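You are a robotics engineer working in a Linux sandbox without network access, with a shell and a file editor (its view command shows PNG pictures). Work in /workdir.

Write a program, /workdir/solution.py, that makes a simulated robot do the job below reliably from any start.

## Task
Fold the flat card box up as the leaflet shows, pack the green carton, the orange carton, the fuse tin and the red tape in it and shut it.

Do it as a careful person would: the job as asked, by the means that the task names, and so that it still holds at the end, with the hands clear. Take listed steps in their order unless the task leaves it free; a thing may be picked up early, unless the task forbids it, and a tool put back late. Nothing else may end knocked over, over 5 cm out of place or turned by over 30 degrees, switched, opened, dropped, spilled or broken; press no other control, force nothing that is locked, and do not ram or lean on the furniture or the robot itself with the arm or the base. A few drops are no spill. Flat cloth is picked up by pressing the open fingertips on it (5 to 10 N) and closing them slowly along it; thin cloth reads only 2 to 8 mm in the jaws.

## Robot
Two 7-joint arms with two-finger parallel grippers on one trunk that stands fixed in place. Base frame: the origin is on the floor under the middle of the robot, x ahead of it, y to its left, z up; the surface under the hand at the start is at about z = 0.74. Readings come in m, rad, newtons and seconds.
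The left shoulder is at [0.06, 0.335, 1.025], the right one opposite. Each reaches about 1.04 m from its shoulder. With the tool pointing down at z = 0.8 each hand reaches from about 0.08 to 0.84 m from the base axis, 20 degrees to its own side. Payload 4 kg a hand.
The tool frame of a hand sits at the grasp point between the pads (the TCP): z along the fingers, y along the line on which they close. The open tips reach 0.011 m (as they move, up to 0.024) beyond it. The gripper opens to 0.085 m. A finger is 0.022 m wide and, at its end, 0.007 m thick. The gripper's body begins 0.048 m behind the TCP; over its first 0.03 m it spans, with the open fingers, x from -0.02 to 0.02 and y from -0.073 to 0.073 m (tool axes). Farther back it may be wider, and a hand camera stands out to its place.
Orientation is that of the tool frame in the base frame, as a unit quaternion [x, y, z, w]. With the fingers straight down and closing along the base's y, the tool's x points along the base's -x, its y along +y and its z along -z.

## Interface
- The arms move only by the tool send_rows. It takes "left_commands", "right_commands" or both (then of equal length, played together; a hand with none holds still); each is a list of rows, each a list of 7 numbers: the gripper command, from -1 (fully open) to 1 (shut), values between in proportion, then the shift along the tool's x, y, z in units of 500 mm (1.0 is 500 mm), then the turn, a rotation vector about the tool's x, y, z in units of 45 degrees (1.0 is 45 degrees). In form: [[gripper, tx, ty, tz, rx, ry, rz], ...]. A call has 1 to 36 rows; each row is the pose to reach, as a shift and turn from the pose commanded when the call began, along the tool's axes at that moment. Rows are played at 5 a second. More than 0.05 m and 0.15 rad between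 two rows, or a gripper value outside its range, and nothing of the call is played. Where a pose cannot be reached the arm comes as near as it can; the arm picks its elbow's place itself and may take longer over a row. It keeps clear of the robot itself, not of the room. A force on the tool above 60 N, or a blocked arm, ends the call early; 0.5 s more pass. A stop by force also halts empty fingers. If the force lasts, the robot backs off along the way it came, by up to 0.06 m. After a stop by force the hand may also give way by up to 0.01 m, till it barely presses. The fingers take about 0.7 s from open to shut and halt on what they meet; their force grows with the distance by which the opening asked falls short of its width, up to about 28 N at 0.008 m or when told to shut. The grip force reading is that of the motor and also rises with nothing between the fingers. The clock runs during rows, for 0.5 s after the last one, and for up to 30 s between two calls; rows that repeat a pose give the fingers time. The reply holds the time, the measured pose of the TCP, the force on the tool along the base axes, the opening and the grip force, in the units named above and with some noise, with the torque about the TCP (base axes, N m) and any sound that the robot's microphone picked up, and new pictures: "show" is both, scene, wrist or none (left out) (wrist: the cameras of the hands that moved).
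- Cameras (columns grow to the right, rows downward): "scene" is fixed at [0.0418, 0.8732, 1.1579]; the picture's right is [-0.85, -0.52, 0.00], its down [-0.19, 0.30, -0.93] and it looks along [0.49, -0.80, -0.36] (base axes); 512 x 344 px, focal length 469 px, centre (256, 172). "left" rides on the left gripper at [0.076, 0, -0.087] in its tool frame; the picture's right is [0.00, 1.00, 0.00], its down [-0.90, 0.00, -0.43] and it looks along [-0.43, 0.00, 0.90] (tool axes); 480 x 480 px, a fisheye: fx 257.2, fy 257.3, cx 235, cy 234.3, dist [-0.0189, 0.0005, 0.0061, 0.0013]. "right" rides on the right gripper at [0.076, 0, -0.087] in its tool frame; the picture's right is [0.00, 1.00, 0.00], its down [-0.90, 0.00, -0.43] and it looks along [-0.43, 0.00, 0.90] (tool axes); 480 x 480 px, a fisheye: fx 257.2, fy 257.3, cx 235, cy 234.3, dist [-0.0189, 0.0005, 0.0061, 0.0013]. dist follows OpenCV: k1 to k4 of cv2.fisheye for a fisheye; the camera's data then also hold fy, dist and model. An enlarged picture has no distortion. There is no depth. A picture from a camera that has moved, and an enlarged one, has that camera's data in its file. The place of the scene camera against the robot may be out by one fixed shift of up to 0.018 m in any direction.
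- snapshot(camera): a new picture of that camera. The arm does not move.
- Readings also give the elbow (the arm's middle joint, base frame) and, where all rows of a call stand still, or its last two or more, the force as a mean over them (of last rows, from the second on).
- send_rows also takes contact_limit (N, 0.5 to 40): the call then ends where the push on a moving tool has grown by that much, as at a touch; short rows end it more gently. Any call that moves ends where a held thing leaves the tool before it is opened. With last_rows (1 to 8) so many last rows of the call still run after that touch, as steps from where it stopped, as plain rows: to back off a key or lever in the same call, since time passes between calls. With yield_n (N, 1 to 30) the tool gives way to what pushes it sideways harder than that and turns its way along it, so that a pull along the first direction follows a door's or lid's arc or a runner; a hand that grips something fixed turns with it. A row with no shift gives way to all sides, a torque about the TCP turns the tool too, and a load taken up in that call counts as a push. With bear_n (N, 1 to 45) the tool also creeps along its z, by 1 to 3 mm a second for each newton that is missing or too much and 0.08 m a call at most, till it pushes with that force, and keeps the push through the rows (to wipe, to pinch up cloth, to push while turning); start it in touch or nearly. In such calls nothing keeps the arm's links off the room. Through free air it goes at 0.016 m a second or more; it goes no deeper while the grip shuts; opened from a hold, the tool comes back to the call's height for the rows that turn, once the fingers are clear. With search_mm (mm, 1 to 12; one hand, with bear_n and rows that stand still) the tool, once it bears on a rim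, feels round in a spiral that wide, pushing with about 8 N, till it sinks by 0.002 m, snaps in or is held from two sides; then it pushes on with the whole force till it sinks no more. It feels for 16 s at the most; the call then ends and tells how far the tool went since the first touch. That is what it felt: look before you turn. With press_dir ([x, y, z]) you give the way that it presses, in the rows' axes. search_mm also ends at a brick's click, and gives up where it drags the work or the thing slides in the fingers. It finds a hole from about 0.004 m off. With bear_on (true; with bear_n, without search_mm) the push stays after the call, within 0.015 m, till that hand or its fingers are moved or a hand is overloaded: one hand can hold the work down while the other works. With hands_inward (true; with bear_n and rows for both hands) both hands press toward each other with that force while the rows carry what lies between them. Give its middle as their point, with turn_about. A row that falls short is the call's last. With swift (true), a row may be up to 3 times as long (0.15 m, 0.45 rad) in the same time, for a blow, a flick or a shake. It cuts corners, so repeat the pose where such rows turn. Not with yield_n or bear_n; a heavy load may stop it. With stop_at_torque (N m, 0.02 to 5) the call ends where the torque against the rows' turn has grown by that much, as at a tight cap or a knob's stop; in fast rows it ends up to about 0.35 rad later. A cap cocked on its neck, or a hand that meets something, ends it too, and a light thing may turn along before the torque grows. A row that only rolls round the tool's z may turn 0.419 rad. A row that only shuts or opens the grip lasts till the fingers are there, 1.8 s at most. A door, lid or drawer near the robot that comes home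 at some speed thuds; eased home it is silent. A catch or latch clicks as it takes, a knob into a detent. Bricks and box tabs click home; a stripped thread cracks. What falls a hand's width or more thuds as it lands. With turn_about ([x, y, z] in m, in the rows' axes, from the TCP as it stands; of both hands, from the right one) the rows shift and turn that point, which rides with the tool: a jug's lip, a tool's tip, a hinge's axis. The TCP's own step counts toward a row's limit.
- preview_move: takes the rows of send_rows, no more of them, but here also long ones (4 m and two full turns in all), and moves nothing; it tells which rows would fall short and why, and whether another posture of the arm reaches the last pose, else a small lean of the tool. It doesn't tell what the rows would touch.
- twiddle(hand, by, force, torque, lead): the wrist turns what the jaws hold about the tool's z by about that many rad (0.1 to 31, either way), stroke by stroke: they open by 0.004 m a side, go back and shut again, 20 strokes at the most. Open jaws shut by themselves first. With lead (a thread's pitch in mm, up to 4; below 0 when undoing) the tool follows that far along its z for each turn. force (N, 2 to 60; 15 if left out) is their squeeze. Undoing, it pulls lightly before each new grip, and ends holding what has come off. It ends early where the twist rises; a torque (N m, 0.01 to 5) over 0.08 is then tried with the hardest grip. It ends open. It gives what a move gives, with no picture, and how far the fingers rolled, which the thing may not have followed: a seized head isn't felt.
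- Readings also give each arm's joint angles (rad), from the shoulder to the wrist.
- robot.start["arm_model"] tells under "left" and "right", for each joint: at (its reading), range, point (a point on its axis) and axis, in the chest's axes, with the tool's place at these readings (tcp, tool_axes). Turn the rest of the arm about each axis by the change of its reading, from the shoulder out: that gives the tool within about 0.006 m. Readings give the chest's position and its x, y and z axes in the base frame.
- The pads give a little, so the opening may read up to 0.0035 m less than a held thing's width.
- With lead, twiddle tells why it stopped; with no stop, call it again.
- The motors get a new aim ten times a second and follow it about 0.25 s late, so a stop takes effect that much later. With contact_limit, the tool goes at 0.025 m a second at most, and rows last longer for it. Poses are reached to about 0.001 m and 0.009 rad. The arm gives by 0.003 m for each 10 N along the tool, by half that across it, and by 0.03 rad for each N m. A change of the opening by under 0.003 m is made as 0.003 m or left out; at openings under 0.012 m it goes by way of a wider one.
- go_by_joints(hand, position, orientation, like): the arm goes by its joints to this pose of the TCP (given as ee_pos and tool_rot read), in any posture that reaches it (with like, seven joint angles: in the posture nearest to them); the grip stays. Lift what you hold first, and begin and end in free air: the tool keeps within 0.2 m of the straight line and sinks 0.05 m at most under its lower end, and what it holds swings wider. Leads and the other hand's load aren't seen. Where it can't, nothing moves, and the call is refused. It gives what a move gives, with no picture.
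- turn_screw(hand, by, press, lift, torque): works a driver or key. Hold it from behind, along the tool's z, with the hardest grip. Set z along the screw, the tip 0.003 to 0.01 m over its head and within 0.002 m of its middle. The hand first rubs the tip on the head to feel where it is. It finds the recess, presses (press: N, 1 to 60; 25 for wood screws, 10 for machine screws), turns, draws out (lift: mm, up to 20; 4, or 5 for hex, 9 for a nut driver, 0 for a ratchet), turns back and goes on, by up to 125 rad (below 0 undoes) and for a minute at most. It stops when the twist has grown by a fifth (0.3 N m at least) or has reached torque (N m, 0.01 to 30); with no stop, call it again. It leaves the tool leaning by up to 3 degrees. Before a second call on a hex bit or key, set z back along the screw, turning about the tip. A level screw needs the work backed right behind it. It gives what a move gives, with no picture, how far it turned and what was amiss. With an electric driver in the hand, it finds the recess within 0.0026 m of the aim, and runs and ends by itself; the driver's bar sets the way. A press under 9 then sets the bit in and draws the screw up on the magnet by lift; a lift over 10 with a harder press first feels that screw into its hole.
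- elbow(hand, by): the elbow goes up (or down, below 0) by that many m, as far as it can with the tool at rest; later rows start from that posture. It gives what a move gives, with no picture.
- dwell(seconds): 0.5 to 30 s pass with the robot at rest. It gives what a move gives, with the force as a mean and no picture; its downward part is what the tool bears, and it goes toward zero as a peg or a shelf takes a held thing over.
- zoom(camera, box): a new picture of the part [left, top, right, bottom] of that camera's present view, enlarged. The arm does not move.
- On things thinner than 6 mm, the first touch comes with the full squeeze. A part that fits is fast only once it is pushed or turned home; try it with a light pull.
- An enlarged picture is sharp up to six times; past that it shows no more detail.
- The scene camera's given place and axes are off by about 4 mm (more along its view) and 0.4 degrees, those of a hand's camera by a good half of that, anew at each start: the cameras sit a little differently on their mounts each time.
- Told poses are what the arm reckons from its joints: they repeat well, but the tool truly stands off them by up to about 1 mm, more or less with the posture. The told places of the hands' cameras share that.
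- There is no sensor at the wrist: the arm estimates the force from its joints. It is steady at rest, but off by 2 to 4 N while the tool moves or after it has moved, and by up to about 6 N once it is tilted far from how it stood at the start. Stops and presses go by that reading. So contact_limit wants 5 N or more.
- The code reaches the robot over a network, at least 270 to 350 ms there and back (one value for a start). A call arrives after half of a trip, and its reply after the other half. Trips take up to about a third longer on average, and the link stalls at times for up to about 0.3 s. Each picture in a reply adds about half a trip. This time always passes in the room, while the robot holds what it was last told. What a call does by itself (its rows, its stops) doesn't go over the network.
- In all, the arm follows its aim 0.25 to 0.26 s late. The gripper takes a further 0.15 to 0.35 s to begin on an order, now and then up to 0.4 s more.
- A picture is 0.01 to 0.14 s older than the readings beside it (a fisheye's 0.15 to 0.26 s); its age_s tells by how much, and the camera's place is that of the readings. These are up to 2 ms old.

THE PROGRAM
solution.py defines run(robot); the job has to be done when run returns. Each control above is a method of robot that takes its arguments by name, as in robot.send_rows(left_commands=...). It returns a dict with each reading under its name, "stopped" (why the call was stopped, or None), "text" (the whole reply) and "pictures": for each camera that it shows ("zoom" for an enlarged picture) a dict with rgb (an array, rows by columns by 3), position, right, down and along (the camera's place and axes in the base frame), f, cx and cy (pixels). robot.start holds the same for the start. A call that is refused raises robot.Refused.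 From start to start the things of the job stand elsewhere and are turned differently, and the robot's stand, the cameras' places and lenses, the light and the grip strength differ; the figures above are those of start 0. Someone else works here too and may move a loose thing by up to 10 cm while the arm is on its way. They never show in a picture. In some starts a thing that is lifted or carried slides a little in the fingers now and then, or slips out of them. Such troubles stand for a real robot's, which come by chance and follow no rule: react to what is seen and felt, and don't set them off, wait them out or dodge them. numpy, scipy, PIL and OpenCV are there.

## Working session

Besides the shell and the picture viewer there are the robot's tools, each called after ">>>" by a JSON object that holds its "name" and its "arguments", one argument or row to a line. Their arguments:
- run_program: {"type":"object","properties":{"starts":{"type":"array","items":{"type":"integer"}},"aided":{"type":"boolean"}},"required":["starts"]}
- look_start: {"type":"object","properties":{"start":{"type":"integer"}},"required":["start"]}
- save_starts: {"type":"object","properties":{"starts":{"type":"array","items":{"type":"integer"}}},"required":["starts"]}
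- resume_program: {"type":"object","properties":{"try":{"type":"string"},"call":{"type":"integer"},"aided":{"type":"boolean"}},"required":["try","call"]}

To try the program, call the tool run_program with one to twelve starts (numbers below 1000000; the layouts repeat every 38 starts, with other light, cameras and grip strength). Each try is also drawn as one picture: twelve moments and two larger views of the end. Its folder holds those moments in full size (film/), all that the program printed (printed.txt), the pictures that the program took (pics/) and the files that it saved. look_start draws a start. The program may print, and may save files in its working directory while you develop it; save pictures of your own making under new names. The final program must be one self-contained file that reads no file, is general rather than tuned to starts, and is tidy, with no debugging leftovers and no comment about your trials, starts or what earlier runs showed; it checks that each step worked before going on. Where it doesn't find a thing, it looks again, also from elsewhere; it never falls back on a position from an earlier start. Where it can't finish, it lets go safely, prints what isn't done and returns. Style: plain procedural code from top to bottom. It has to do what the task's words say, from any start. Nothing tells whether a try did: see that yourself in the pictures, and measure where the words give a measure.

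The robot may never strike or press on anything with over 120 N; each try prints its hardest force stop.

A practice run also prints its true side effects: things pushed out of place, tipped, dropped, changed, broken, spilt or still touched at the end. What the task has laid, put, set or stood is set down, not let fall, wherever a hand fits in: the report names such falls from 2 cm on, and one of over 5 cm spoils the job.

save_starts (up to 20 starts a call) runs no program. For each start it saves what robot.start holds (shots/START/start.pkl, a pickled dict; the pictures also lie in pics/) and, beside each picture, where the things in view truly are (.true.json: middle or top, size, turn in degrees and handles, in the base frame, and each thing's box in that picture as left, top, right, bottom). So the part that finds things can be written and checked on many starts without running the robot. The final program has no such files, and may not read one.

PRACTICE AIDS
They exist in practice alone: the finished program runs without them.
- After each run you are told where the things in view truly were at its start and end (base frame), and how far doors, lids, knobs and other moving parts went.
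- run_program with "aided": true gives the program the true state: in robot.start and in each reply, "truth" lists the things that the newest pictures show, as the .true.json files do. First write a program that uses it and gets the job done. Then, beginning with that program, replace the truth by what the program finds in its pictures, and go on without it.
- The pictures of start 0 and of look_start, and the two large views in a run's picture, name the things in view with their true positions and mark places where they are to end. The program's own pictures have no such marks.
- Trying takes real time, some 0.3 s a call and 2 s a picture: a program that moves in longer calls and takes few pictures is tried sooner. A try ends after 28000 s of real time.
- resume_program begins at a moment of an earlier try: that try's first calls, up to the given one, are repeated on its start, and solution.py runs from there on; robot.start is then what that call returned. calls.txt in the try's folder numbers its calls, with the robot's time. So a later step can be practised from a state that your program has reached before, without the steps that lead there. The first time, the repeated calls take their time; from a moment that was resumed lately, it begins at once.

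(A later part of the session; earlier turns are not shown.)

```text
truly, at the start (base frame, m): flat card box middle [0.615, 0.135, 0.741], turned 1.0 degrees; green carton middle [0.496, -0.298, 0.765], turned -176.0 degrees; flat card box inside top [0.615, 0.137, 0.743], turned 1.0 degrees; orange carton middle [0.491, -0.214, 0.763], turned -176.0 degrees; fuse tin middle [0.613, -0.29, 0.761], turned 94.0 degrees; red tape middle [0.608, -0.206, 0.76], turned 94.0 degrees; small goods board middle [0.555, -0.252, 0.745], turned 94.0 degrees; flat card box left side middle [0.496, 0.133, 0.741], turned to 0.0 degrees (shut 90.0, open 0.0); flat card box left front ear middle [0.498, 0.026, 0.741], turned to -0.0 degrees (shut 90.0, open 0.0); flat card box left back ear middle [0.494, 0.236, 0.741], turned to 0.0 degrees (shut 90.0, open 0.0); flat card box front wall middle [0.617, 0.031, 0.741], turned to -0.0 degrees (shut 90.0, open 0.0); flat card box wall top middle [0.617, 0.005, 0.741], turned to -0.0 degrees (shut 90.0, open 0.0); flat card box inner wall middle [0.618, -0.02, 0.741], turned to 0.0 degrees (shut 90.0, open 0.0); flat card box back wall middle [0.613, 0.239, 0.741], turned to -0.0 degrees (shut 90.0, open 0.0); flat card box left lid wing middle [0.502, 0.339, 0.741], turned to 0.0 degrees (shut 90.0, open 0.0); flat card box right side middle [0.734, 0.138, 0.741], turned to 0.0 degrees (shut 90.0, open 0.0)
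truly, at the end (base frame, m): flat card box middle [0.514, 0.029, 0.741], turned 1.0 degrees; flat card box inside top [0.514, 0.03, 0.743], turned 1.0 degrees; flat card box wall top middle [0.515, -0.05, 0.786], turned to 93.0 degrees (shut 90.0, open 0.0); flat card box lid flap middle [0.515, -0.041, 0.769], turned to 87.0 degrees (shut 90.0, open 0.0); flat card box front wall middle [0.515, -0.053, 0.764], turned to 89.4 degrees (shut 90.0, open 0.0); flat card box inner wall middle [0.515, -0.046, 0.764], turned to 86.1 degrees (shut 90.0, open 0.0); flat card box lid middle [0.514, 0.036, 0.787], turned to 92.4 degrees (shut 90.0, open 0.0); flat card box right lid wing middle [0.604, 0.034, 0.77], turned to 97.3 degrees (shut 90.0, open 0.0); flat card box left lid wing middle [0.424, 0.032, 0.77], turned to 96.4 degrees (shut 90.0, open 0.0); flat card box right side middle [0.61, 0.03, 0.764], turned to 89.5 degrees (shut 90.0, open 0.0); flat card box left side middle [0.417, 0.028, 0.764], turned to 89.5 degrees (shut 90.0, open 0.0); small goods board middle [0.555, -0.252, 0.745], turned 94.0 degrees; flat card box back wall middle [0.513, 0.111, 0.764], turned to 87.2 degrees (shut 90.0, open 0.0); flat card box right back ear middle [0.584, 0.108, 0.764], turned to 89.3 degrees (shut 90.0, open 0.0); flat card box left back ear middle [0.442, 0.106, 0.764], turned to 89.3 degrees (shut 90.0, open 0.0)
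truly, parts that move: flat card box left side turns from 90 (shut) to 0 (open) degrees: 0 at the start, 0 to 160.6 on the way, 89.5 at the end; flat card box left front ear turns from 90 (shut) to 0 (open) degrees: -0 at the start, -77.8 to 166.5 on the way, 89.6 at the end; flat card box left back ear turns from 90 (shut) to 0 (open) degrees: 0 at the start, -77.8 to 172 on the way, 89.3 at the end; flat card box front wall turns from 90 (shut) to 0 (open) degrees: -0 at the start, -0 to 90.6 on the way, 89.4 at the end; flat card box wall top turns from 90 (shut) to 0 (open) degrees: -0 at the start, -0 to 118.5 on the way, 93 at the end; flat card box inner wall turns from 90 (shut) to 0 (open) degrees: 0 at the start, 0 to 110 on the way, 86.1 at the end; flat card box back wall turns from 90 (shut) to 0 (open) degrees: -0 at the start, -0.3 to 90.7 on the way, 87.2 at the end; flat card box left lid wing turns from 90 (shut) to 0 (open) degrees: 0 at the start, 0 to 172 on the way, 96.4 at the end
The box is folded, packed and shut.

start 770: the program ran to its end; ended at 1129 s after 471 calls; force stops 1, the hardest at 66 N; side effects: none; picture: runs/069_start770/film.png
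truly, at the start (base frame, m): flat card box middle [0.431, 0.107, 0.741], turned 38.0 degrees; green carton middle [0.426, -0.366, 0.765], turned -72.0 degrees; flat card box inside top [0.43, 0.108, 0.743], turned 38.0 degrees; orange carton middle [0.346, -0.392, 0.763], turned -72.0 degrees; fuse tin middle [0.39, -0.255, 0.761], turned -162.0 degrees; red tape middle [0.31, -0.281, 0.76], turned -162.0 degrees; flat card box left front ear middle [0.402, -0.05, 0.741], turned to -0.0 degrees (shut 90.0, open 0.0); flat card box left side middle [0.336, 0.034, 0.741], turned to 0.0 degrees (shut 90.0, open 0.0); flat card box front wall middle [0.494, 0.024, 0.741], turned to -0.0 degrees (shut 90.0, open 0.0); flat card box wall top middle [0.51, 0.004, 0.741], turned to -0.0 degrees (shut 90.0, open 0.0); flat card box inner wall middle [0.526, -0.016, 0.741], turned to 0.0 degrees (shut 90.0, open 0.0); flat card box left back ear middle [0.273, 0.117, 0.741], turned to 0.0 degrees (shut 90.0, open 0.0); flat card box back wall middle [0.367, 0.19, 0.741], turned to -0.0 degrees (shut 90.0, open 0.0); small goods board middle [0.367, -0.321, 0.745], turned -162.0 degrees; flat card box right front ear middle [0.59, 0.095, 0.741], turned to -0.0 degrees (shut 90.0, open 0.0); flat card box right side middle [0.525, 0.18, 0.741], turned to 0.0 degrees (shut 90.0, open 0.0)
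truly, at the end (base frame, m): flat card box middle [0.529, -0.171, 0.741], turned 2.0 degrees; green carton middle [0.488, -0.132, 0.757], turned 2.0 degrees; flat card box inside top [0.529, -0.17, 0.743], turned 2.0 degrees; orange carton middle [0.57, -0.13, 0.755], turned 3.0 degrees; fuse tin middle [0.488, -0.192, 0.753], turned -70.0 degrees; red tape middle [0.569, -0.193, 0.752], turned -73.0 degrees; flat card box lid flap middle [0.524, -0.053, 0.934], turned to 57.1 degrees (shut 90.0, open 0.0); flat card box lid middle [0.524, -0.047, 0.846], turned to 43.9 degrees (shut 90.0, open 0.0); flat card box left lid wing middle [0.435, -0.067, 0.851], turned to 98.7 degrees (shut 90.0, open 0.0); flat card box right lid wing middle [0.614, -0.06, 0.851], turned to 98.1 degrees (shut 90.0, open 0.0); flat card box back wall middle [0.525, -0.073, 0.756], turned to 39.7 degrees (shut 90.0, open 0.0); flat card box left back ear middle [0.456, -0.098, 0.763], turned to 94.6 degrees (shut 90.0, open 0.0); flat card box right back ear middle [0.597, -0.093, 0.763], turned to 96.1 degrees (shut 90.0, open 0.0); flat card box left side middle [0.434, -0.176, 0.764], turned to 91.7 degrees (shut 90.0, open 0.0); flat card box right side middle [0.625, -0.167, 0.764], turned to 91.7 degrees (shut 90.0, open 0.0); flat card box wall top middle [0.533, -0.25, 0.786], turned to 93.8 degrees (shut 90.0, open 0.0)
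truly, parts that move: flat card box left front ear turns from 90 (shut) to 0 (open) degrees: -0 at the start, -78.5 to 164.3 on the way, 89.6 at the end; flat card box left side turns from 90 (shut) to 0 (open) degrees: 0 at the start, 0 to 160.8 on the way, 91.7 at the end; flat card box front wall turns from 90 (shut) to 0 (open) degrees: -0 at the start, -0.1 to 90.6 on the way, 89.4 at the end; flat card box wall top turns from 90 (shut) to 0 (open) degrees: -0 at the start, -0 to 117.6 on the way, 93.8 at the end; flat card box inner wall turns from 90 (shut) to 0 (open) degrees: 0 at the start, 0 to 110 on the way, 85.3 at the end; flat card box left back ear turns from 90 (shut) to 0 (open) degrees: 0 at the start, -78.4 to 172 on the way, 94.6 at the end; flat card box back wall turns from 90 (shut) to 0 (open) degrees: -0 at the start, -0.1 to 90.8 on the way, 39.7 at the end; flat card box right front ear turns from 90 (shut) to 0 (open) degrees: -0 at the start, -78.4 to 164 on the way, 89.6 at the end
Not done: shutting the lid (shut lid failed: the box has moved).

start 871: the program ran to its end; ended at 1045 s after 438 calls; force stops 0; side effects: none; picture: runs/069_start871/film.png
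truly, at the start (base frame, m): flat card box middle [0.613, 0.089, 0.741], turned 45.0 degrees; green carton middle [0.575, -0.346, 0.765], turned -121.0 degrees; flat card box inside top [0.611, 0.09, 0.743], turned 45.0 degrees; orange carton middle [0.504, -0.303, 0.763], turned -121.0 degrees; fuse tin middle [0.636, -0.246, 0.761], turned 149.0 degrees; red tape middle [0.564, -0.203, 0.76], turned 149.0 degrees; flat card box back wall middle [0.538, 0.162, 0.741], turned to -0.0 degrees (shut 90.0, open 0.0); flat card box left back ear middle [0.455, 0.077, 0.741], turned to 0.0 degrees (shut 90.0, open 0.0); flat card box lid middle [0.468, 0.231, 0.741], turned to -0.0 degrees (shut 90.0, open 0.0); small goods board middle [0.572, -0.272, 0.745], turned 149.0 degrees; flat card box left lid wing middle [0.389, 0.156, 0.741], turned to 0.0 degrees (shut 90.0, open 0.0); flat card box left side middle [0.529, 0.004, 0.741], turned to 0.0 degrees (shut 90.0, open 0.0); flat card box right back ear middle [0.622, 0.246, 0.741], turned to 0.0 degrees (shut 90.0, open 0.0); flat card box right lid wing middle [0.542, 0.311, 0.741], turned to 0.0 degrees (shut 90.0, open 0.0); flat card box right side middle [0.696, 0.174, 0.741], turned to 0.0 degrees (shut 90.0, open 0.0); flat card box lid flap middle [0.4, 0.298, 0.741], turned to 0.0 degrees (shut 90.0, open 0.0)
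truly, at the end (base frame, m): flat card box middle [0.513, 0.03, 0.741], turned 1.0 degrees; flat card box inside top [0.513, 0.032, 0.743], turned 1.0 degrees; flat card box wall top middle [0.514, -0.048, 0.786], turned to 93.4 degrees (shut 90.0, open 0.0); flat card box lid flap middle [0.514, -0.04, 0.769], turned to 87.0 degrees (shut 90.0, open 0.0); flat card box front wall middle [0.514, -0.052, 0.764], turned to 89.4 degrees (shut 90.0, open 0.0); flat card box inner wall middle [0.514, -0.044, 0.764], turned to 85.7 degrees (shut 90.0, open 0.0); flat card box lid middle [0.513, 0.037, 0.787], turned to 92.4 degrees (shut 90.0, open 0.0); flat card box left lid wing middle [0.423, 0.033, 0.77], turned to 97.7 degrees (shut 90.0, open 0.0); flat card box right lid wing middle [0.602, 0.036, 0.77], turned to 98.1 degrees (shut 90.0, open 0.0); flat card box left side middle [0.416, 0.028, 0.764], turned to 89.6 degrees (shut 90.0, open 0.0); flat card box right side middle [0.609, 0.032, 0.764], turned to 89.6 degrees (shut 90.0, open 0.0); flat card box back wall middle [0.511, 0.113, 0.764], turned to 87.2 degrees (shut 90.0, open 0.0); small goods board middle [0.572, -0.272, 0.745], turned 149.0 degrees; flat card box left back ear middle [0.44, 0.107, 0.764], turned to 89.4 degrees (shut 90.0, open 0.0); flat card box right back ear middle [0.582, 0.11, 0.764], turned to 89.4 degrees (shut 90.0, open 0.0)
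truly, parts that move: flat card box back wall turns from 90 (shut) to 0 (open) degrees: -0 at the start, -0.1 to 90.7 on the way, 87.2 at the end; flat card box left back ear turns from 90 (shut) to 0 (open) degrees: 0 at the start, -78.9 to 172 on the way, 89.4 at the end; flat card box lid turns from 90 (shut) to 0 (open) degrees: -0 at the start, -1.7 to 92.4 on the way, 92.4 at the end; flat card box left lid wing turns from 90 (shut) to 0 (open) degrees: 0 at the start, 0 to 172 on the way, 97.7 at the end; flat card box left side turns from 90 (shut) to 0 (open) degrees: 0 at the start, 0 to 161.7 on the way, 89.6 at the end; flat card box right back ear turns from 90 (shut) to 0 (open) degrees: 0 at the start, -76.7 to 172 on the way, 89.4 at the end; flat card box right lid wing turns from 90 (shut) to 0 (open) degrees: 0 at the start, 0 to 172 on the way, 98.1 at the end; flat card box right side turns from 90 (shut) to 0 (open) degrees: 0 at the start, 0 to 160.3 on the way, 89.6 at the end
The box is folded, packed and shut.

start 993: the program ran to its end; ended at 858 s after 358 calls; force stops 0; side effects: none; picture: runs/069_start993/film.png
truly, at the start (base frame, m): flat card box middle [0.622, 0.171, 0.741], turned -20.0 degrees; green carton middle [0.648, -0.241, 0.765], turned -36.0 degrees; flat card box inside top [0.623, 0.172, 0.743], turned -20.0 degrees; orange carton middle [0.598, -0.309, 0.763], turned -36.0 degrees; fuse tin middle [0.553, -0.172, 0.761], turned -126.0 degrees; red tape middle [0.504, -0.24, 0.76], turned -126.0 degrees; small goods board middle [0.573, -0.239, 0.745], turned -126.0 degrees; flat card box left front ear middle [0.474, 0.111, 0.741], turned to -0.0 degrees (shut 90.0, open 0.0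); flat card box left side middle [0.51, 0.211, 0.741], turned to 0.0 degrees (shut 90.0, open 0.0); flat card box front wall middle [0.586, 0.073, 0.741], turned to -0.0 degrees (shut 90.0, open 0.0); flat card box wall top middle [0.577, 0.048, 0.741], turned to -0.0 degrees (shut 90.0, open 0.0); flat card box left back ear middle [0.546, 0.309, 0.741], turned to 0.0 degrees (shut 90.0, open 0.0); flat card box inner wall middle [0.569, 0.024, 0.741], turned to 0.0 degrees (shut 90.0, open 0.0); flat card box back wall middle [0.658, 0.268, 0.741], turned to -0.0 degrees (shut 90.0, open 0.0); flat card box left lid wing middle [0.59, 0.402, 0.741], turned to 0.0 degrees (shut 90.0, open 0.0); flat card box right front ear middle [0.697, 0.029, 0.741], turned to -0.0 degrees (shut 90.0, open 0.0)
truly, at the end (base frame, m): flat card box middle [0.513, 0.026, 0.741], turned 0.0 degrees; flat card box inside top [0.513, 0.028, 0.743], turned 0.0 degrees; flat card box wall top middle [0.514, -0.052, 0.786], turned to 93.2 degrees (shut 90.0, open 0.0); flat card box front wall middle [0.514, -0.056, 0.764], turned to 89.4 degrees (shut 90.0, open 0.0); flat card box lid flap middle [0.514, -0.044, 0.769], turned to 86.9 degrees (shut 90.0, open 0.0); flat card box inner wall middle [0.514, -0.049, 0.764], turned to 85.9 degrees (shut 90.0, open 0.0); flat card box lid middle [0.513, 0.033, 0.787], turned to 92.5 degrees (shut 90.0, open 0.0); flat card box left lid wing middle [0.423, 0.03, 0.77], turned to 96.7 degrees (shut 90.0, open 0.0); flat card box right lid wing middle [0.603, 0.031, 0.77], turned to 97.9 degrees (shut 90.0, open 0.0); flat card box left side middle [0.416, 0.025, 0.764], turned to 89.5 degrees (shut 90.0, open 0.0); flat card box right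 side middle [0.61, 0.027, 0.764], turned to 89.5 degrees (shut 90.0, open 0.0); small goods board middle [0.573, -0.239, 0.745], turned -126.0 degrees; flat card box back wall middle [0.512, 0.109, 0.764], turned to 87.2 degrees (shut 90.0, open 0.0); flat card box left back ear middle [0.441, 0.104, 0.764], turned to 89.4 degrees (shut 90.0, open 0.0); flat card box right back ear middle [0.584, 0.105, 0.764], turned to 89.4 degrees (shut 90.0, open 0.0)
truly, parts that move: flat card box left front ear turns from 90 (shut) to 0 (open) degrees: -0 at the start, -78.9 to 163.5 on the way, 89.6 at the end; flat card box left side turns from 90 (shut) to 0 (open) degrees: 0 at the start, 0 to 161 on the way, 89.5 at the end; flat card box front wall turns from 90 (shut) to 0 (open) degrees: -0 at the start, -0 to 90.6 on the way, 89.4 at the end; flat card box wall top turns from 90 (shut) to 0 (open) degrees: -0 at the start, -0 to 117.7 on the way, 93.2 at the end; flat card box left back ear turns from 90 (shut) to 0 (open) degrees: 0 at the start, -78.9 to 172 on the way, 89.4 at the end; flat card box inner wall turns from 90 (shut) to 0 (open) degrees: 0 at the start, 0 to 108.2 on the way, 85.9 at the end; flat card box back wall turns from 90 (shut) to 0 (open) degrees: -0 at the start, -0.1 to 90.8 on the way, 87.2 at the end; flat card box left lid wing turns from 90 (shut) to 0 (open) degrees: 0 at the start, 0 to 172 on the way, 96.7 at the end
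The box is folded, packed and shut.

start 1157: the program ran to its end; ended at 849 s after 353 calls; force stops 0; side effects: none; picture: runs/069_start1157/film.png
truly, at the start (base frame, m): flat card box middle [0.372, 0.089, 0.741], turned 11.0 degrees; green carton middle [0.42, -0.358, 0.765], turned -93.0 degrees; flat card box inside top [0.371, 0.091, 0.743], turned 11.0 degrees; orange carton middle [0.336, -0.355, 0.763], turned -93.0 degrees; fuse tin middle [0.425, -0.242, 0.761], turned 177.0 degrees; red tape middle [0.341, -0.238, 0.76], turned 177.0 degrees; flat card box right front ear middle [0.509, 0.007, 0.741], turned to -0.0 degrees (shut 90.0, open 0.0); flat card box right side middle [0.489, 0.111, 0.741], turned to 0.0 degrees (shut 90.0, open 0.0); flat card box wall top middle [0.396, -0.039, 0.741], turned to -0.0 degrees (shut 90.0, open 0.0); flat card box front wall middle [0.391, -0.013, 0.741], turned to -0.0 degrees (shut 90.0, open 0.0); flat card box inner wall middle [0.401, -0.064, 0.741], turned to 0.0 degrees (shut 90.0, open 0.0); small goods board middle [0.381, -0.295, 0.745], turned 177.0 degrees; box leaflet middle [0.842, 0.063, 0.873], turned -95.0 degrees; flat card box right back ear middle [0.469, 0.213, 0.741], turned to 0.0 degrees (shut 90.0, open 0.0); flat card box back wall middle [0.352, 0.191, 0.741], turned to -0.0 degrees (shut 90.0, open 0.0); flat card box left front ear middle [0.275, -0.038, 0.741], turned to -0.0 degrees (shut 90.0, open 0.0)
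truly, at the end (base frame, m): flat card box middle [0.512, 0.029, 0.741], turned 0.0 degrees; flat card box inside top [0.512, 0.031, 0.743], turned 0.0 degrees; red tape middle [0.551, 0.001, 0.752], turned -92.0 degrees; flat card box wall top middle [0.513, -0.049, 0.786], turned to 93.4 degrees (shut 90.0, open 0.0); flat card box front wall middle [0.513, -0.052, 0.764], turned to 89.4 degrees (shut 90.0, open 0.0); flat card box lid flap middle [0.513, -0.041, 0.769], turned to 86.9 degrees (shut 90.0, open 0.0); flat card box inner wall middle [0.513, -0.045, 0.764], turned to 85.7 degrees (shut 90.0, open 0.0); flat card box lid middle [0.512, 0.037, 0.787], turned to 92.6 degrees (shut 90.0, open 0.0); flat card box left lid wing middle [0.423, 0.033, 0.77], turned to 97.1 degrees (shut 90.0, open 0.0); flat card box right lid wing middle [0.602, 0.034, 0.77], turned to 97.7 degrees (shut 90.0, open 0.0); flat card box left side middle [0.416, 0.029, 0.764], turned to 89.6 degrees (shut 90.0, open 0.0); flat card box right side middle [0.609, 0.03, 0.764], turned to 89.6 degrees (shut 90.0, open 0.0); flat card box back wall middle [0.512, 0.112, 0.764], turned to 87.2 degrees (shut 90.0, open 0.0); flat card box left back ear middle [0.441, 0.107, 0.764], turned to 89.4 degrees (shut 90.0, open 0.0); flat card box right back ear middle [0.583, 0.108, 0.764], turned to 89.4 degrees (shut 90.0, open 0.0); small goods board middle [0.381, -0.295, 0.745], turned 177.0 degrees
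truly, parts that move: flat card box right front ear turns from 90 (shut) to 0 (open) degrees: -0 at the start, -73.2 to 162.4 on the way, 89.6 at the end; flat card box right side turns from 90 (shut) to 0 (open) degrees: 0 at the start, 0 to 159.4 on the way, 89.6 at the end; flat card box wall top turns from 90 (shut) to 0 (open) degrees: -0 at the start, -0 to 120.3 on the way, 93.4 at the end; flat card box front wall turns from 90 (shut) to 0 (open) degrees: -0 at the start, -0 to 90.7 on the way, 89.4 at the end; flat card box inner wall turns from 90 (shut) to 0 (open) degrees: 0 at the start, -0.3 to 108.9 on the way, 85.7 at the end; flat card box right back ear turns from 90 (shut) to 0 (open) degrees: 0 at the start, -73.1 to 172 on the way, 89.4 at the end; flat card box back wall turns from 90 (shut) to 0 (open) degrees: -0 at the start, -0.1 to 90.8 on the way, 87.2 at the end; flat card box left front ear turns from 90 (shut) to 0 (open) degrees: -0 at the start, -78 to 165.3 on the way, 89.6 at the end
The box is folded, packed and shut.

start 1542: the program ran to its end; ended at 853 s after 356 calls; force stops 0; side effects: none; picture: runs/069_start1542/film.png
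truly, at the start (base frame, m): flat card box middle [0.371, 0.207, 0.741], turned -79.0 degrees; green carton middle [0.455, -0.118, 0.765], turned 2.0 degrees; flat card box inside top [0.373, 0.208, 0.743], turned -79.0 degrees; orange carton middle [0.458, -0.202, 0.763], turned 2.0 degrees; fuse tin middle [0.338, -0.122, 0.761], turned -88.0 degrees; red tape middle [0.341, -0.206, 0.76], turned -88.0 degrees; flat card box back wall middle [0.474, 0.227, 0.741], turned to -0.0 degrees (shut 90.0, open 0.0); flat card box lid middle [0.571, 0.246, 0.741], turned to 0.0 degrees (shut 90.0, open 0.0); flat card box left back ear middle [0.451, 0.344, 0.741], turned to 0.0 degrees (shut 90.0, open 0.0); flat card box left lid wing middle [0.553, 0.354, 0.741], turned to 0.0 degrees (shut 90.0, open 0.0); flat card box right back ear middle [0.496, 0.11, 0.741], turned to 0.0 degrees (shut 90.0, open 0.0); flat card box left side middle [0.349, 0.324, 0.741], turned to 0.0 degrees (shut 90.0, open 0.0); flat card box right lid wing middle [0.595, 0.139, 0.741], turned to 0.0 degrees (shut 90.0, open 0.0); flat card box lid flap middle [0.664, 0.264, 0.741], turned to 0.0 degrees (shut 90.0, open 0.0); flat card box right side middle [0.394, 0.09, 0.741], turned to 0.0 degrees (shut 90.0, open 0.0); small goods board middle [0.394, -0.162, 0.745], turned -88.0 degrees
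truly, at the end (base frame, m): flat card box middle [0.513, 0.074, 0.741], turned 1.0 degrees; flat card box inside top [0.513, 0.076, 0.743], turned 1.0 degrees; fuse tin middle [0.473, 0.048, 0.753], turned 3.0 degrees; flat card box wall top middle [0.514, -0.004, 0.786], turned to 93.2 degrees (shut 90.0, open 0.0); flat card box front wall middle [0.514, -0.008, 0.764], turned to 89.4 degrees (shut 90.0, open 0.0); flat card box lid flap middle [0.514, 0.004, 0.768], turned to 86.6 degrees (shut 90.0, open 0.0); flat card box inner wall middle [0.514, -0.001, 0.764], turned to 85.9 degrees (shut 90.0, open 0.0); flat card box lid middle [0.512, 0.081, 0.786], turned to 92.9 degrees (shut 90.0, open 0.0); flat card box right lid wing middle [0.602, 0.08, 0.769], turned to 98.1 degrees (shut 90.0, open 0.0); flat card box left lid wing middle [0.423, 0.077, 0.769], turned to 97.8 degrees (shut 90.0, open 0.0); flat card box right side middle [0.609, 0.075, 0.764], turned to 89.5 degrees (shut 90.0, open 0.0); flat card box left side middle [0.416, 0.073, 0.764], turned to 89.5 degrees (shut 90.0, open 0.0); small goods board middle [0.394, -0.162, 0.745], turned -88.0 degrees; flat card box back wall middle [0.511, 0.157, 0.764], turned to 87.2 degrees (shut 90.0, open 0.0); flat card box right back ear middle [0.583, 0.154, 0.764], turned to 89.4 degrees (shut 90.0, open 0.0); flat card box left back ear middle [0.44, 0.152, 0.764], turned to 89.4 degrees (shut 90.0, open 0.0)
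truly, parts that move: flat card box back wall turns from 90 (shut) to 0 (open) degrees: -0 at the start, -0.2 to 90.7 on the way, 87.2 at the end; flat card box lid turns from 90 (shut) to 0 (open) degrees: 0 at the start, -0.9 to 92.9 on the way, 92.9 at the end; flat card box left back ear turns from 90 (shut) to 0 (open) degrees: 0 at the start, -77.9 to 172 on the way, 89.4 at the end; flat card box left lid wing turns from 90 (shut) to 0 (open) degrees: 0 at the start, 0 to 172 on the way, 97.8 at the end; flat card box right back ear turns from 90 (shut) to 0 (open) degrees: 0 at the start, -75.1 to 172 on the way, 89.4 at the end; flat card box left side turns from 90 (shut) to 0 (open) degrees: 0 at the start, 0 to 160.7 on the way, 89.5 at the end; flat card box right lid wing turns from 90 (shut) to 0 (open) degrees: 0 at the start, 0 to 172 on the way, 98.1 at the end; flat card box lid flap turns from 90 (shut) to 0 (open) degrees: 0 at the start, 0 to 101.2 on the way, 86.6 at the end
The box is folded, packed and shut.

start 2281: the program ran to its end; ended at 856 s after 354 calls; force stops 0; side effects: none; picture: runs/069_start2281/film.png
truly, at the start (base frame, m): flat card box middle [0.507, -0.042, 0.741], turned -90.0 degrees; green carton middle [0.488, -0.255, 0.765], turned 6.0 degrees; flat card box inside top [0.508, -0.042, 0.743], turned -90.0 degrees; orange carton middle [0.496, -0.339, 0.763], turned 6.0 degrees; fuse tin middle [0.372, -0.267, 0.761], turned -84.0 degrees; red tape middle [0.38, -0.351, 0.76], turned -84.0 degrees; flat card box wall top middle [0.376, -0.042, 0.741], turned to -0.0 degrees (shut 90.0, open 0.0); flat card box inner wall middle [0.351, -0.042, 0.741], turned to 0.0 degrees (shut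 90.0, open 0.0); flat card box front wall middle [0.402, -0.042, 0.741], turned to -0.0 degrees (shut 90.0, open 0.0); flat card box left front ear middle [0.4, 0.077, 0.741], turned to -0.0 degrees (shut 90.0, open 0.0); flat card box right front ear middle [0.4, -0.161, 0.741], turned to -0.0 degrees (shut 90.0, open 0.0); flat card box left side middle [0.507, 0.077, 0.741], turned to 0.0 degrees (shut 90.0, open 0.0); flat card box right side middle [0.506, -0.161, 0.741], turned to 0.0 degrees (shut 90.0, open 0.0); flat card box back wall middle [0.611, -0.042, 0.741], turned to -0.0 degrees (shut 90.0, open 0.0); flat card box left back ear middle [0.611, 0.077, 0.741], turned to 0.0 degrees (shut 90.0, open 0.0); flat card box right back ear middle [0.61, -0.161, 0.741], turned to 0.0 degrees (shut 90.0, open 0.0)
truly, at the end (base frame, m): flat card box middle [0.514, 0.028, 0.741], turned 1.0 degrees; flat card box inside top [0.514, 0.03, 0.743], turned 1.0 degrees; flat card box wall top middle [0.516, -0.05, 0.786], turned to 93.3 degrees (shut 90.0, open 0.0); flat card box front wall middle [0.516, -0.054, 0.764], turned to 89.4 degrees (shut 90.0, open 0.0); flat card box lid flap middle [0.516, -0.042, 0.769], turned to 86.9 degrees (shut 90.0, open 0.0); flat card box inner wall middle [0.516, -0.046, 0.764], turned to 85.8 degrees (shut 90.0, open 0.0); flat card box lid middle [0.514, 0.035, 0.787], turned to 92.6 degrees (shut 90.0, open 0.0); flat card box left lid wing middle [0.424, 0.031, 0.77], turned to 96.2 degrees (shut 90.0, open 0.0); flat card box right lid wing middle [0.604, 0.034, 0.77], turned to 97.9 degrees (shut 90.0, open 0.0); flat card box left side middle [0.418, 0.026, 0.764], turned to 89.6 degrees (shut 90.0, open 0.0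); flat card box right side middle [0.611, 0.03, 0.764], turned to 89.6 degrees (shut 90.0, open 0.0); flat card box back wall middle [0.512, 0.111, 0.764], turned to 87.2 degrees (shut 90.0, open 0.0); flat card box left back ear middle [0.441, 0.105, 0.764], turned to 89.4 degrees (shut 90.0, open 0.0); flat card box right back ear middle [0.584, 0.108, 0.764], turned to 89.4 degrees (shut 90.0, open 0.0); small goods board middle [0.431, -0.303, 0.745], turned -84.0 degrees; box leaflet middle [0.945, -0.007, 0.873], turned -91.0 degrees
truly, parts that move: flat card box wall top turns from 90 (shut) to 0 (open) degrees: -0 at the start, -0 to 118.9 on the way, 93.3 at the end; flat card box inner wall turns from 90 (shut) to 0 (open) degrees: 0 at the start, 0 to 109.2 on the way, 85.8 at the end; flat card box front wall turns from 90 (shut) to 0 (open) degrees: -0 at the start, -0 to 90.6 on the way, 89.4 at the end; flat card box left front ear turns from 90 (shut) to 0 (open) degrees: -0 at the start, -78.6 to 164.6 on the way, 89.6 at the end; flat card box right front ear turns from 90 (shut) to 0 (open) degrees: -0 at the start, -75.5 to 161.4 on the way, 89.6 at the end; flat card box left side turns from 90 (shut) to 0 (open) degrees: 0 at the start, 0 to 160.8 on the way, 89.6 at the end; flat card box right side turns from 90 (shut) to 0 (open) degrees: 0 at the start, 0 to 160 on the way, 89.6 at the end; flat card box back wall turns from 90 (shut) to 0 (open) degrees: -0 at the start, -0.4 to 90.8 on the way, 87.2 at the end
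The box is folded, packed and shut.
```

```bash
cd /workdir; ls runs | tail -20; ls runs/069_start770; cat runs/069_start770/printed.txt | tail -30; wc -l solution.py
```

```text
066_start36
066_start37
066_start4
066_start7
066_start9
067_start12
067_start17
068_start12
069_start1157
069_start139
069_start1542
069_start198
069_start2281
069_start316
069_start451
069_start572
069_start675
069_start770
069_start871
069_start993
calls.txt
film
film.png
pics
printed.txt
solution.py
Not done: shutting the lid (shut lid failed: the box has moved).
1341 solution.py
```

View /workdir/runs/069_start770/film.png

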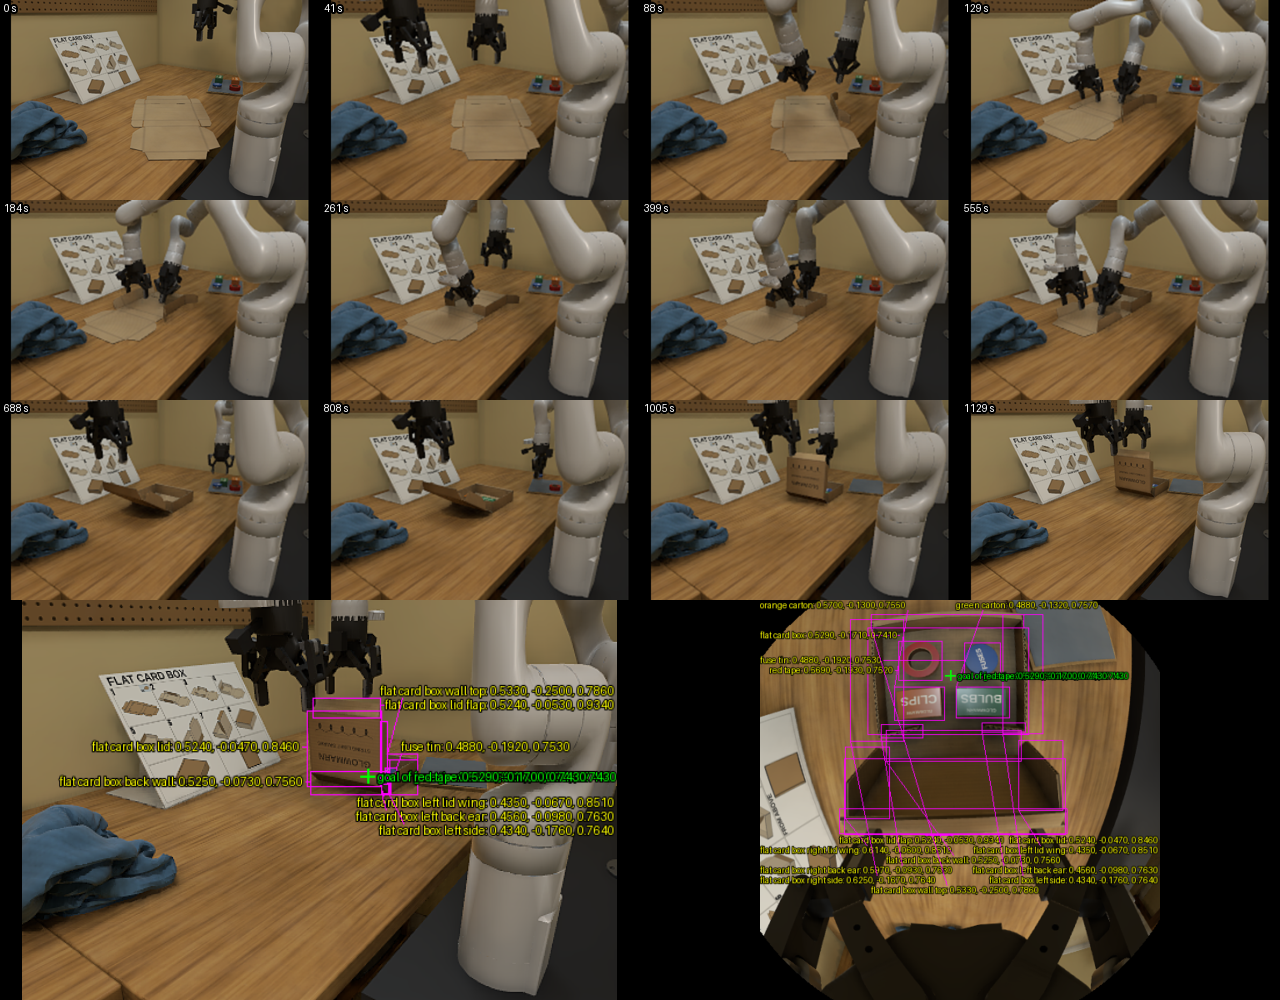

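```bash
cd /workdir; sed -n 330,480p runs/069_start770/calls.txt | cut -c1-220; ls runs/069_start770/pics | tail -60 | tr '\n' ' '; ls runs/069_start770/film
```

```text
330 784.1 s send_rows
331 785.3 s send_rows
332 789.5 s send_rows
333 789.9 s snapshot
334 795.4 s send_rows
335 796.6 s send_rows
336 797.0 s snapshot
337 800.0 s send_rows
338 803.3 s send_rows
339 806.1 s send_rows
340 807.5 s send_rows
341 811.7 s send_rows
342 812.0 s snapshot
343 813.9 s send_rows
344 816.6 s send_rows
345 818.9 s send_rows
346 820.3 s send_rows
347 821.5 s send_rows
348 828.1 s send_rows
349 828.4 s snapshot
350 834.4 s send_rows
351 835.6 s send_rows
352 835.9 s snapshot
353 839.5 s send_rows
354 842.9 s send_rows
355 846.1 s send_rows
356 847.5 s send_rows
357 851.7 s send_rows
358 852.0 s snapshot
359 853.8 s send_rows
360 856.7 s send_rows
361 859.1 s send_rows
362 860.5 s send_rows
363 861.7 s send_rows
364 868.3 s send_rows
365 868.6 s snapshot
366 874.3 s send_rows
367 875.9 s send_rows
368 878.5 s send_rows
369 880.6 s send_rows
370 884.0 s send_rows
371 886.8 s send_rows
372 888.6 s send_rows
373 890.2 s send_rows
374 892.8 s send_rows
375 893.8 s send_rows
376 895.7 s send_rows
377 897.1 s send_rows
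378 899.7 s send_rows
379 902.3 s send_rows
380 903.9 s send_rows
381 905.6 s send_rows
382 908.6 s send_rows
383 909.6 s send_rows
384 911.4 s send_rows
385 913.2 s send_rows
386 917.4 s send_rows
387 917.7 s snapshot
388 928.9 s send_rows
389 930.6 s send_rows
390 932.6 s send_rows
391 934.4 s send_rows
392 935.8 s send_rows
393 940.0 s send_rows
394 940.3 s snapshot
395 950.6 s send_rows
396 952.2 s send_rows
397 954.8 s send_rows
398 956.4 s send_rows
399 957.4 s send_rows
400 960.2 s send_rows
401 962.0 s send_rows
402 963.6 s send_rows
403 966.2 s send_rows
404 967.2 s send_rows
405 969.0 s send_rows
406 970.4 s send_rows
407 973.0 s send_rows
408 975.6 s send_rows
409 977.2 s send_rows
410 978.8 s send_rows
411 981.8 s send_rows
412 982.8 s send_rows
413 984.6 s send_rows
414 986.5 s send_rows
415 990.7 s send_rows
416 992.5 s go_by_joints
417 992.8 s snapshot
418 1005.2 s send_rows
419 1005.6 s snapshot
420 1007.9 s send_rows
421 1010.1 s send_rows
422 1011.5 s send_rows
423 1012.9 s send_rows
424 1017.1 s send_rows
425 1017.4 s snapshot
426 1024.8 s send_rows
427 1026.4 s send_rows
428 1029.0 s send_rows
429 1030.8 s send_rows
430 1032.2 s send_rows
431 1035.0 s send_rows
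432 1036.8 s send_rows
433 1038.5 s send_rows
434 1041.0 s send_rows
435 1042.2 s send_rows
436 1044.2 s send_rows
437 1045.6 s send_rows
438 1048.2 s send_rows
439 1050.8 s send_rows
440 1052.4 s send_rows
441 1054.0 s send_rows
442 1057.0 s send_rows
443 1058.0 s send_rows
444 1059.8 s send_rows
445 1061.6 s send_rows
446 1065.8 s send_rows
447 1066.1 s snapshot
448 1077.0 s send_rows
449 1078.6 s send_rows
450 1081.2 s send_rows
451 1083.5 s send_rows
452 1086.2 s send_rows
453 1088.0 s send_rows
454 1089.5 s send_rows
455 1092.2 s send_rows
456 1093.9 s send_rows
457 1095.7 s send_rows
458 1097.5 s send_rows
459 1100.1 s send_rows
460 1102.7 s send_rows
461 1104.3 s send_rows
462 1105.9 s send_rows
463 1108.9 s send_rows
464 1109.9 s send_rows
465 1111.7 s send_rows
466 1113.5 s send_rows
467 1117.7 s send_rows
468 1120.0 s go_by_joints
469 1120.3 s snapshot
470 1127.5 s send_rows
471 1129.3 s send_rows
249_right.json 249_right.png 270_left.json 270_left.png 272_right.json 272_right.png 292_left.json 292_left.png 295_right.json 295_right.png 314_left.json 314_left.png 316_right.json 316_right.png 336_right.json 336_right.png 339_right.json 339_right.png 349_right.json 349_right.png 351_right.json 351_right.png 354_right.json 354_right.png 361_right.json 361_right.png 368_right.json 368_right.png 371_right.json 371_right.png 378_right.json 378_right.png 385_right.json 385_right.png 388_right.json 388_right.png 395_right.json 395_right.png 402_right.json 402_right.png 405_right.json 405_right.png 412_right.json 412_right.png 419_right.json 419_right.png 442_right.json 442_right.png 449_right.json 449_right.png 473_right.json 473_right.png 476_right.json 476_right.png 482_right.json 482_right.png 505_right.json 505_right.png 528_right.json 528_right.png 00_0s.png
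01_41s.png
02_88s.png
03_129s.png
04_184s.png
05_261s.png
06_399s.png
07_555s.png
08_688s.png
09_808s.png
10_1005s.png
11_1129s.png
```

```bash
cd /workdir; cat src/f_pack.py src/g_run.py
```

```text
# ---------------------------------------------------------------- packing

def best_grip(name):
    """The hand's roll and the width across which to take one of the goods, and the room beside it for a finger."""
    good, (length, width, _) = S.goods[name], GOODS[name]['size']
    walls = [box_point(*(sign * np.array(point))) for sign in (-1, 1) for share in np.linspace(-1, 1, 25)
             for point in ((0.0965, 0.08 * share), (0.0965 * share, 0.08))]
    others = [near.foot + rim(key, near.size, [near.yaw])[0][0] for key, near in S.goods.items() if key != name]
    around = np.vstack([walls, *others])
    if 'carton' in name:
        ways = [(good.yaw, width), (good.yaw + 90, length)]
    else:
        ways = [(roll, width) for roll in sorted(range(-75, 105, 15), key=abs)]
    grips = []
    for roll, across in ways:
        x, y, _ = abs((around - good.foot) @ turn(UP, roll)).T
        grips.append(((roll - 280) % 180 + 280, across, min(y[x < 0.016] - across / 2, default=1)))
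    return max(grips, key=lambda grip: min(grip[2], 0.026))


def lower(aim, by):
    """Feels the right hand's way down to an aim and a little farther. Tells how high above the aim it touched."""
    move('right', shifted(aim, UP * by), step=0.015, rest=1, carrying=S.held is not None)
    move('right', shifted(aim, -UP * 0.012), step=0.004, contact_limit=6, carrying=S.held is not None)
    return measured('right')[0][2] - aim[0][2]


def take(name):
    """Grips one of the goods, lightly. Tells the width in the jaws and whether it is held end to end."""
    for _ in range(4):
        if name not in S.goods:
            find_good(name)
        foot, (roll, across, room) = S.goods[name].foot, best_grip(name)
        opening = across + np.clip(room - 0.01, 0.006, min(0.022, STROKE - across))
        axes = within_reach('right', foot, lean(level(roll), 0, level(roll)))
        travel({'right': pose(foot + UP * 0.075, axes, opening)}, 0.09)
        move('right', pose(foot + UP * 0.075, axes, opening), rest=1)
        tuck_elbow()
        if name not in note_goods(take_view('right')):
            del S.goods[name]
        elif np.linalg.norm((S.goods[name].foot - foot)[:2]) < 0.012 and best_grip(name)[2] < room + 0.004:
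            break
    else:
        raise Failed(f'the {name} does not stay in sight')
    good = S.goods.pop(name)
    if 'carton' in name:
        axes = turn(UP, (good.yaw - roll + 45) % 90 - 45) @ axes
    foot = np.array([*good.foot[:2], min(good.foot[2], TABLE + 0.008)])
    touch = lower(pose(foot, axes, opening), 0.045)
    require(touch + foot[2] < TABLE + 0.018, f'a finger came down on top of something at the {name}')
    length, width, height = GOODS[name]['size']
    for width in (across, height) if 'carton' in name and across == width else (across,):
        grasp = pose(foot + UP * (touch + 0.004), axes, width - SQUEEZE)
        move('right', (*grasp[:2], S.aim['right'][2]), grasp, rest=5)
        if abs(S.reply['right_width'] - width) < 0.6 * SQUEEZE:
            S.held = grasp
            return width, 'carton' in name and across == length
    raise Failed(f'the fingers missed the {name}')


def still_held():
    return S.reply['right_width'] > (1 - S.held[2]) * STROKE / 2 + 0.35 * SQUEEZE


def carry_to(aim):
    travel({'right': aim}, 0.085, carrying=True, step=0.03, swing=0.1)
    require(still_held(), 'the thing slipped out of the fingers')


def release():
    opening, S.held = S.reply['right_width'] + 0.009, None
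    set_jaws('right', opening)
    rise('right', 0.09)


def pack(name, effort):
    """Takes one of the goods from where it lies and sets it down at its place in the box."""
    def place():
        way = box_way(0, 1) if end_on or 'carton' not in name else box_way(1, 0)
        return pose(box_point(*GOODS[name]['place'], CARD + 0.004), lean(way, 0, way), width - SQUEEZE)

    width, end_on = take(name)
    carry_to(place())
    require(box_stayed('right'), 'the box has moved')
    require(lower(place(), 0.03) < 0.014, f'something is in the way of the {name}')
    release()


def is_in_box(name):
    """Whether one of the goods was last seen at its place, clear of the lid's flap and wings."""
    if name not in S.goods:
        return False
    good = S.goods[name]
    middle = ((good.foot - box_point(0, 0)) @ turn(UP, S.box['yaw']))[:2]
    x, y, _ = rim(name, good.size, [good.yaw - S.box['yaw']])[0][0].T
    return (np.linalg.norm(middle - GOODS[name]['place']) < 0.016
            and max(abs(x + middle[0])) < 0.087 and max(abs(y + middle[1])) < 0.066)


def packed(name):
    note_goods(inspect('right'))
    if name not in S.goods:
        find_good(name)
    return is_in_box(name)


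# ---------------------------------------------------------------- shutting

def on_flap(gape, flap, push):
    """The right fingertips on the outside of the flap of a lid that is `gape` degrees from shut."""
    back = box_way(0, 1)
    axes = lean(-back, 25, box_way(1, 0))
    point = (box_point(0, 0.0815, 0.0459) + rising(back, 180 - gape) * 0.152 + rising(back, 180 - gape + flap) * 0.018
             + rising(back, 90 - gape + flap) * (CARD / 2 - push))
    return pose(point - jaw_way(axes, back) * 0.0065, axes)


def swing_lid():
    """The left hand swings the lid over from where it stands, while the right keeps the box from sliding."""
    def pushing(wall, lid):
        return behind_lid(wall, lid, 45 - lid / 9, 0.075 - 0.015 * (wall - 35) / 55 - 0.012 * lid / 90)

    back, now = box_way(0, 1), min(S.box['back wall'] + S.box['lid'], 150)
    stop = pose(box_point(0, -0.089, 0.02), lean(-back, 35, box_way(1, 0)))
    raising = [pushing(a, 0) for a in np.linspace(35, 90, 10) if a > now - 20]
    closing = [pushing(90, a) for a in np.linspace(0, 55, 10) if 90 + a > now - 20]
    travel({'right': shifted(stop, -back * 0.01)})
    move('right', shifted(stop, -back * 0.01), stop)
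    get_behind_lid(behind_lid(now - 10, 0, 45, 0.025) if now < 55 else (raising + closing)[0])
    move('left', *raising, step=0.025)
    move('left', *closing, step=0.012)
    probe('lid55')
    move('right', shifted(stop, UP * 0.02 - back * 0.02), shifted(stop, UP * 0.04 - back * 0.06),
         shifted(stop, UP * 0.1 - back * 0.06))
    move('left', *(pushing(90, a) for a in (55, 62, 68)), step=0.012, rest=1)
    probe('lid68')


def tuck_flap(gape, flap):
    """Folds the flap in from this angle and draws it down inside the front wall."""
    move('right', *(on_flap(gape, flap + (103 - flap) * t, 0.001 + 0.01 * t) for t in np.linspace(0, 1, 8)),
         step=0.006, rest=1)
    probe('fold')
    move('right', *(on_flap(a, 103, 0.011) for a in np.linspace(gape, 8, 8)), step=0.006, rest=1)
    probe('tuck')
    move('right', on_flap(9, 103, -0.012), step=0.006)
    probe('free')


def shut_lid(effort):
    """Leaflet step 8: the right hand tucks the flap in and pushes the lid down; the left backs the back wall."""
    back, gape, flap = box_way(0, 1), 180 - S.box['back wall'] - S.box['lid'], 80
    backing = pose(box_point(0, 0.093, 0.034), lean(back, 25, back))
    shut = pose(box_point(0, -0.055, 0.0495 - 0.001 * effort), lean(-back, 10, box_way(1, 0)))
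    if gape > 20:
        swing_lid()
        gape, flap = 20, 56
        move('right', on_flap(22, 50, -0.03), on_flap(22, 50, 0), on_flap(21, flap, 0.001), step=0.015, rest=1)
        move('left', shifted(S.aim['left'], UP * 0.03 + back * 0.02))
    else:
        ready = on_flap(max(gape, 9), flap, -0.02)
        travel({'left': shifted(backing, back * 0.03), 'right': ready})
        move('right', ready)
    move('left', shifted(backing, back * 0.03 + UP * 0.06), shifted(backing, back * 0.03))
    move('left', backing, step=0.01)
    probe('backed')
    if gape > 8:
        tuck_flap(gape, flap)
    move('right', shifted(shut, UP * 0.05 - back * 0.035), shifted(shut, UP * 0.045))
    require(not move('right', shut, step=0.008, rest=2, contact_limit=14), 'the lid does not go down')
    probe('down')
    move('left', shifted(backing, back * 0.03))


def lid_shut():
    """Looks from above, then from the front, where even a small gape shows."""
    S.box.update(SHUT)
    inspect('right', ['back wall'], 0, 0.2)
    if S.box['back wall'] + S.box['lid'] > 160:
        inspect('right', ['back wall'], -0.15, 0.09)
    return S.box['back wall'] + S.box['lid'] > 177


# ---------------------------------------------------------------- the job

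def let_go():
    """After a failure: puts back what is still held, frees the fingers and lifts both hands."""
    for hand in (S.last_hand, other(S.last_hand)):
        try:
            settle(hand)
            if hand == 'right' and S.held and still_held():
                carry_to(S.held)
                lower(S.held, 0.03)
                release()
            elif S.reply[hand + '_width'] > 0.0005:
                set_jaws(hand, min(S.reply[hand + '_width'] + 0.015, STROKE))
            rise(hand, 0.16, step=0.02)
        except Failed as failure:
            settle(hand)
            if hand == 'right' and 'blocked' in str(failure):
                tuck_elbow()
    S.held = None


def do(act, done, *what):
    """Tries a step, harder each time, until a look at the work shows it done."""
    effort, trouble = 0, 'it did not stay'
    for _ in range(6):
        try:
            place_box()
            act(*what, effort)
            effort = min(effort + 1, 2)
        except Failed as failure:
            trouble = failure
            let_go()
        if done(*what):
            return
    raise Failed(f'{act.__name__.replace("_", " ")} failed: {trouble}')


def fold_box():
    for side in ('left', 'right') if box_point(-0.15, 0)[0] > 0.3 else ('right', 'left'):
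        do(fold_side, side_stands, side)
    do(fold_ears, ears_in, 'back', 165, 72)
    do(fold_ears, ears_in, 'front', 165, 76)
    do(crease_front, front_creased)
    do(lock_front, front_locked)
    do(fold_ears, ears_in, 'back', 180, 88)
    for side in SIDES:
        do(fold_wing, wing_in, side)
    do(fold_flap, flap_creased)
    do(raise_back, back_raised)


def pack_goods():
    for name in [*GOODS, *GOODS]:
        if not is_in_box(name):
            do(pack, packed, name)
    require(all(map(is_in_box, GOODS)), 'not all of the goods lie in the box')


def run(robot):
    S.robot, S.reply, S.box, S.held, S.clicked, S.last_hand = robot, robot.start, None, None, False, 'right'
    S.aim, S.goods = {hand: (*measured(hand), -1.) for hand in HANDS}, {}
    undone = ['folding the box', 'packing the goods', 'shutting the lid']
    try:
        survey()
        fold_box()
        undone.pop(0)
        pack_goods()
        undone.pop(0)
        do(shut_lid, lid_shut)
        print('The box is folded, packed and shut.')
    except (Failed, robot.Refused) as trouble:
        let_go()
        print(f'Not done: {", ".join(undone)} ({trouble}).')
```

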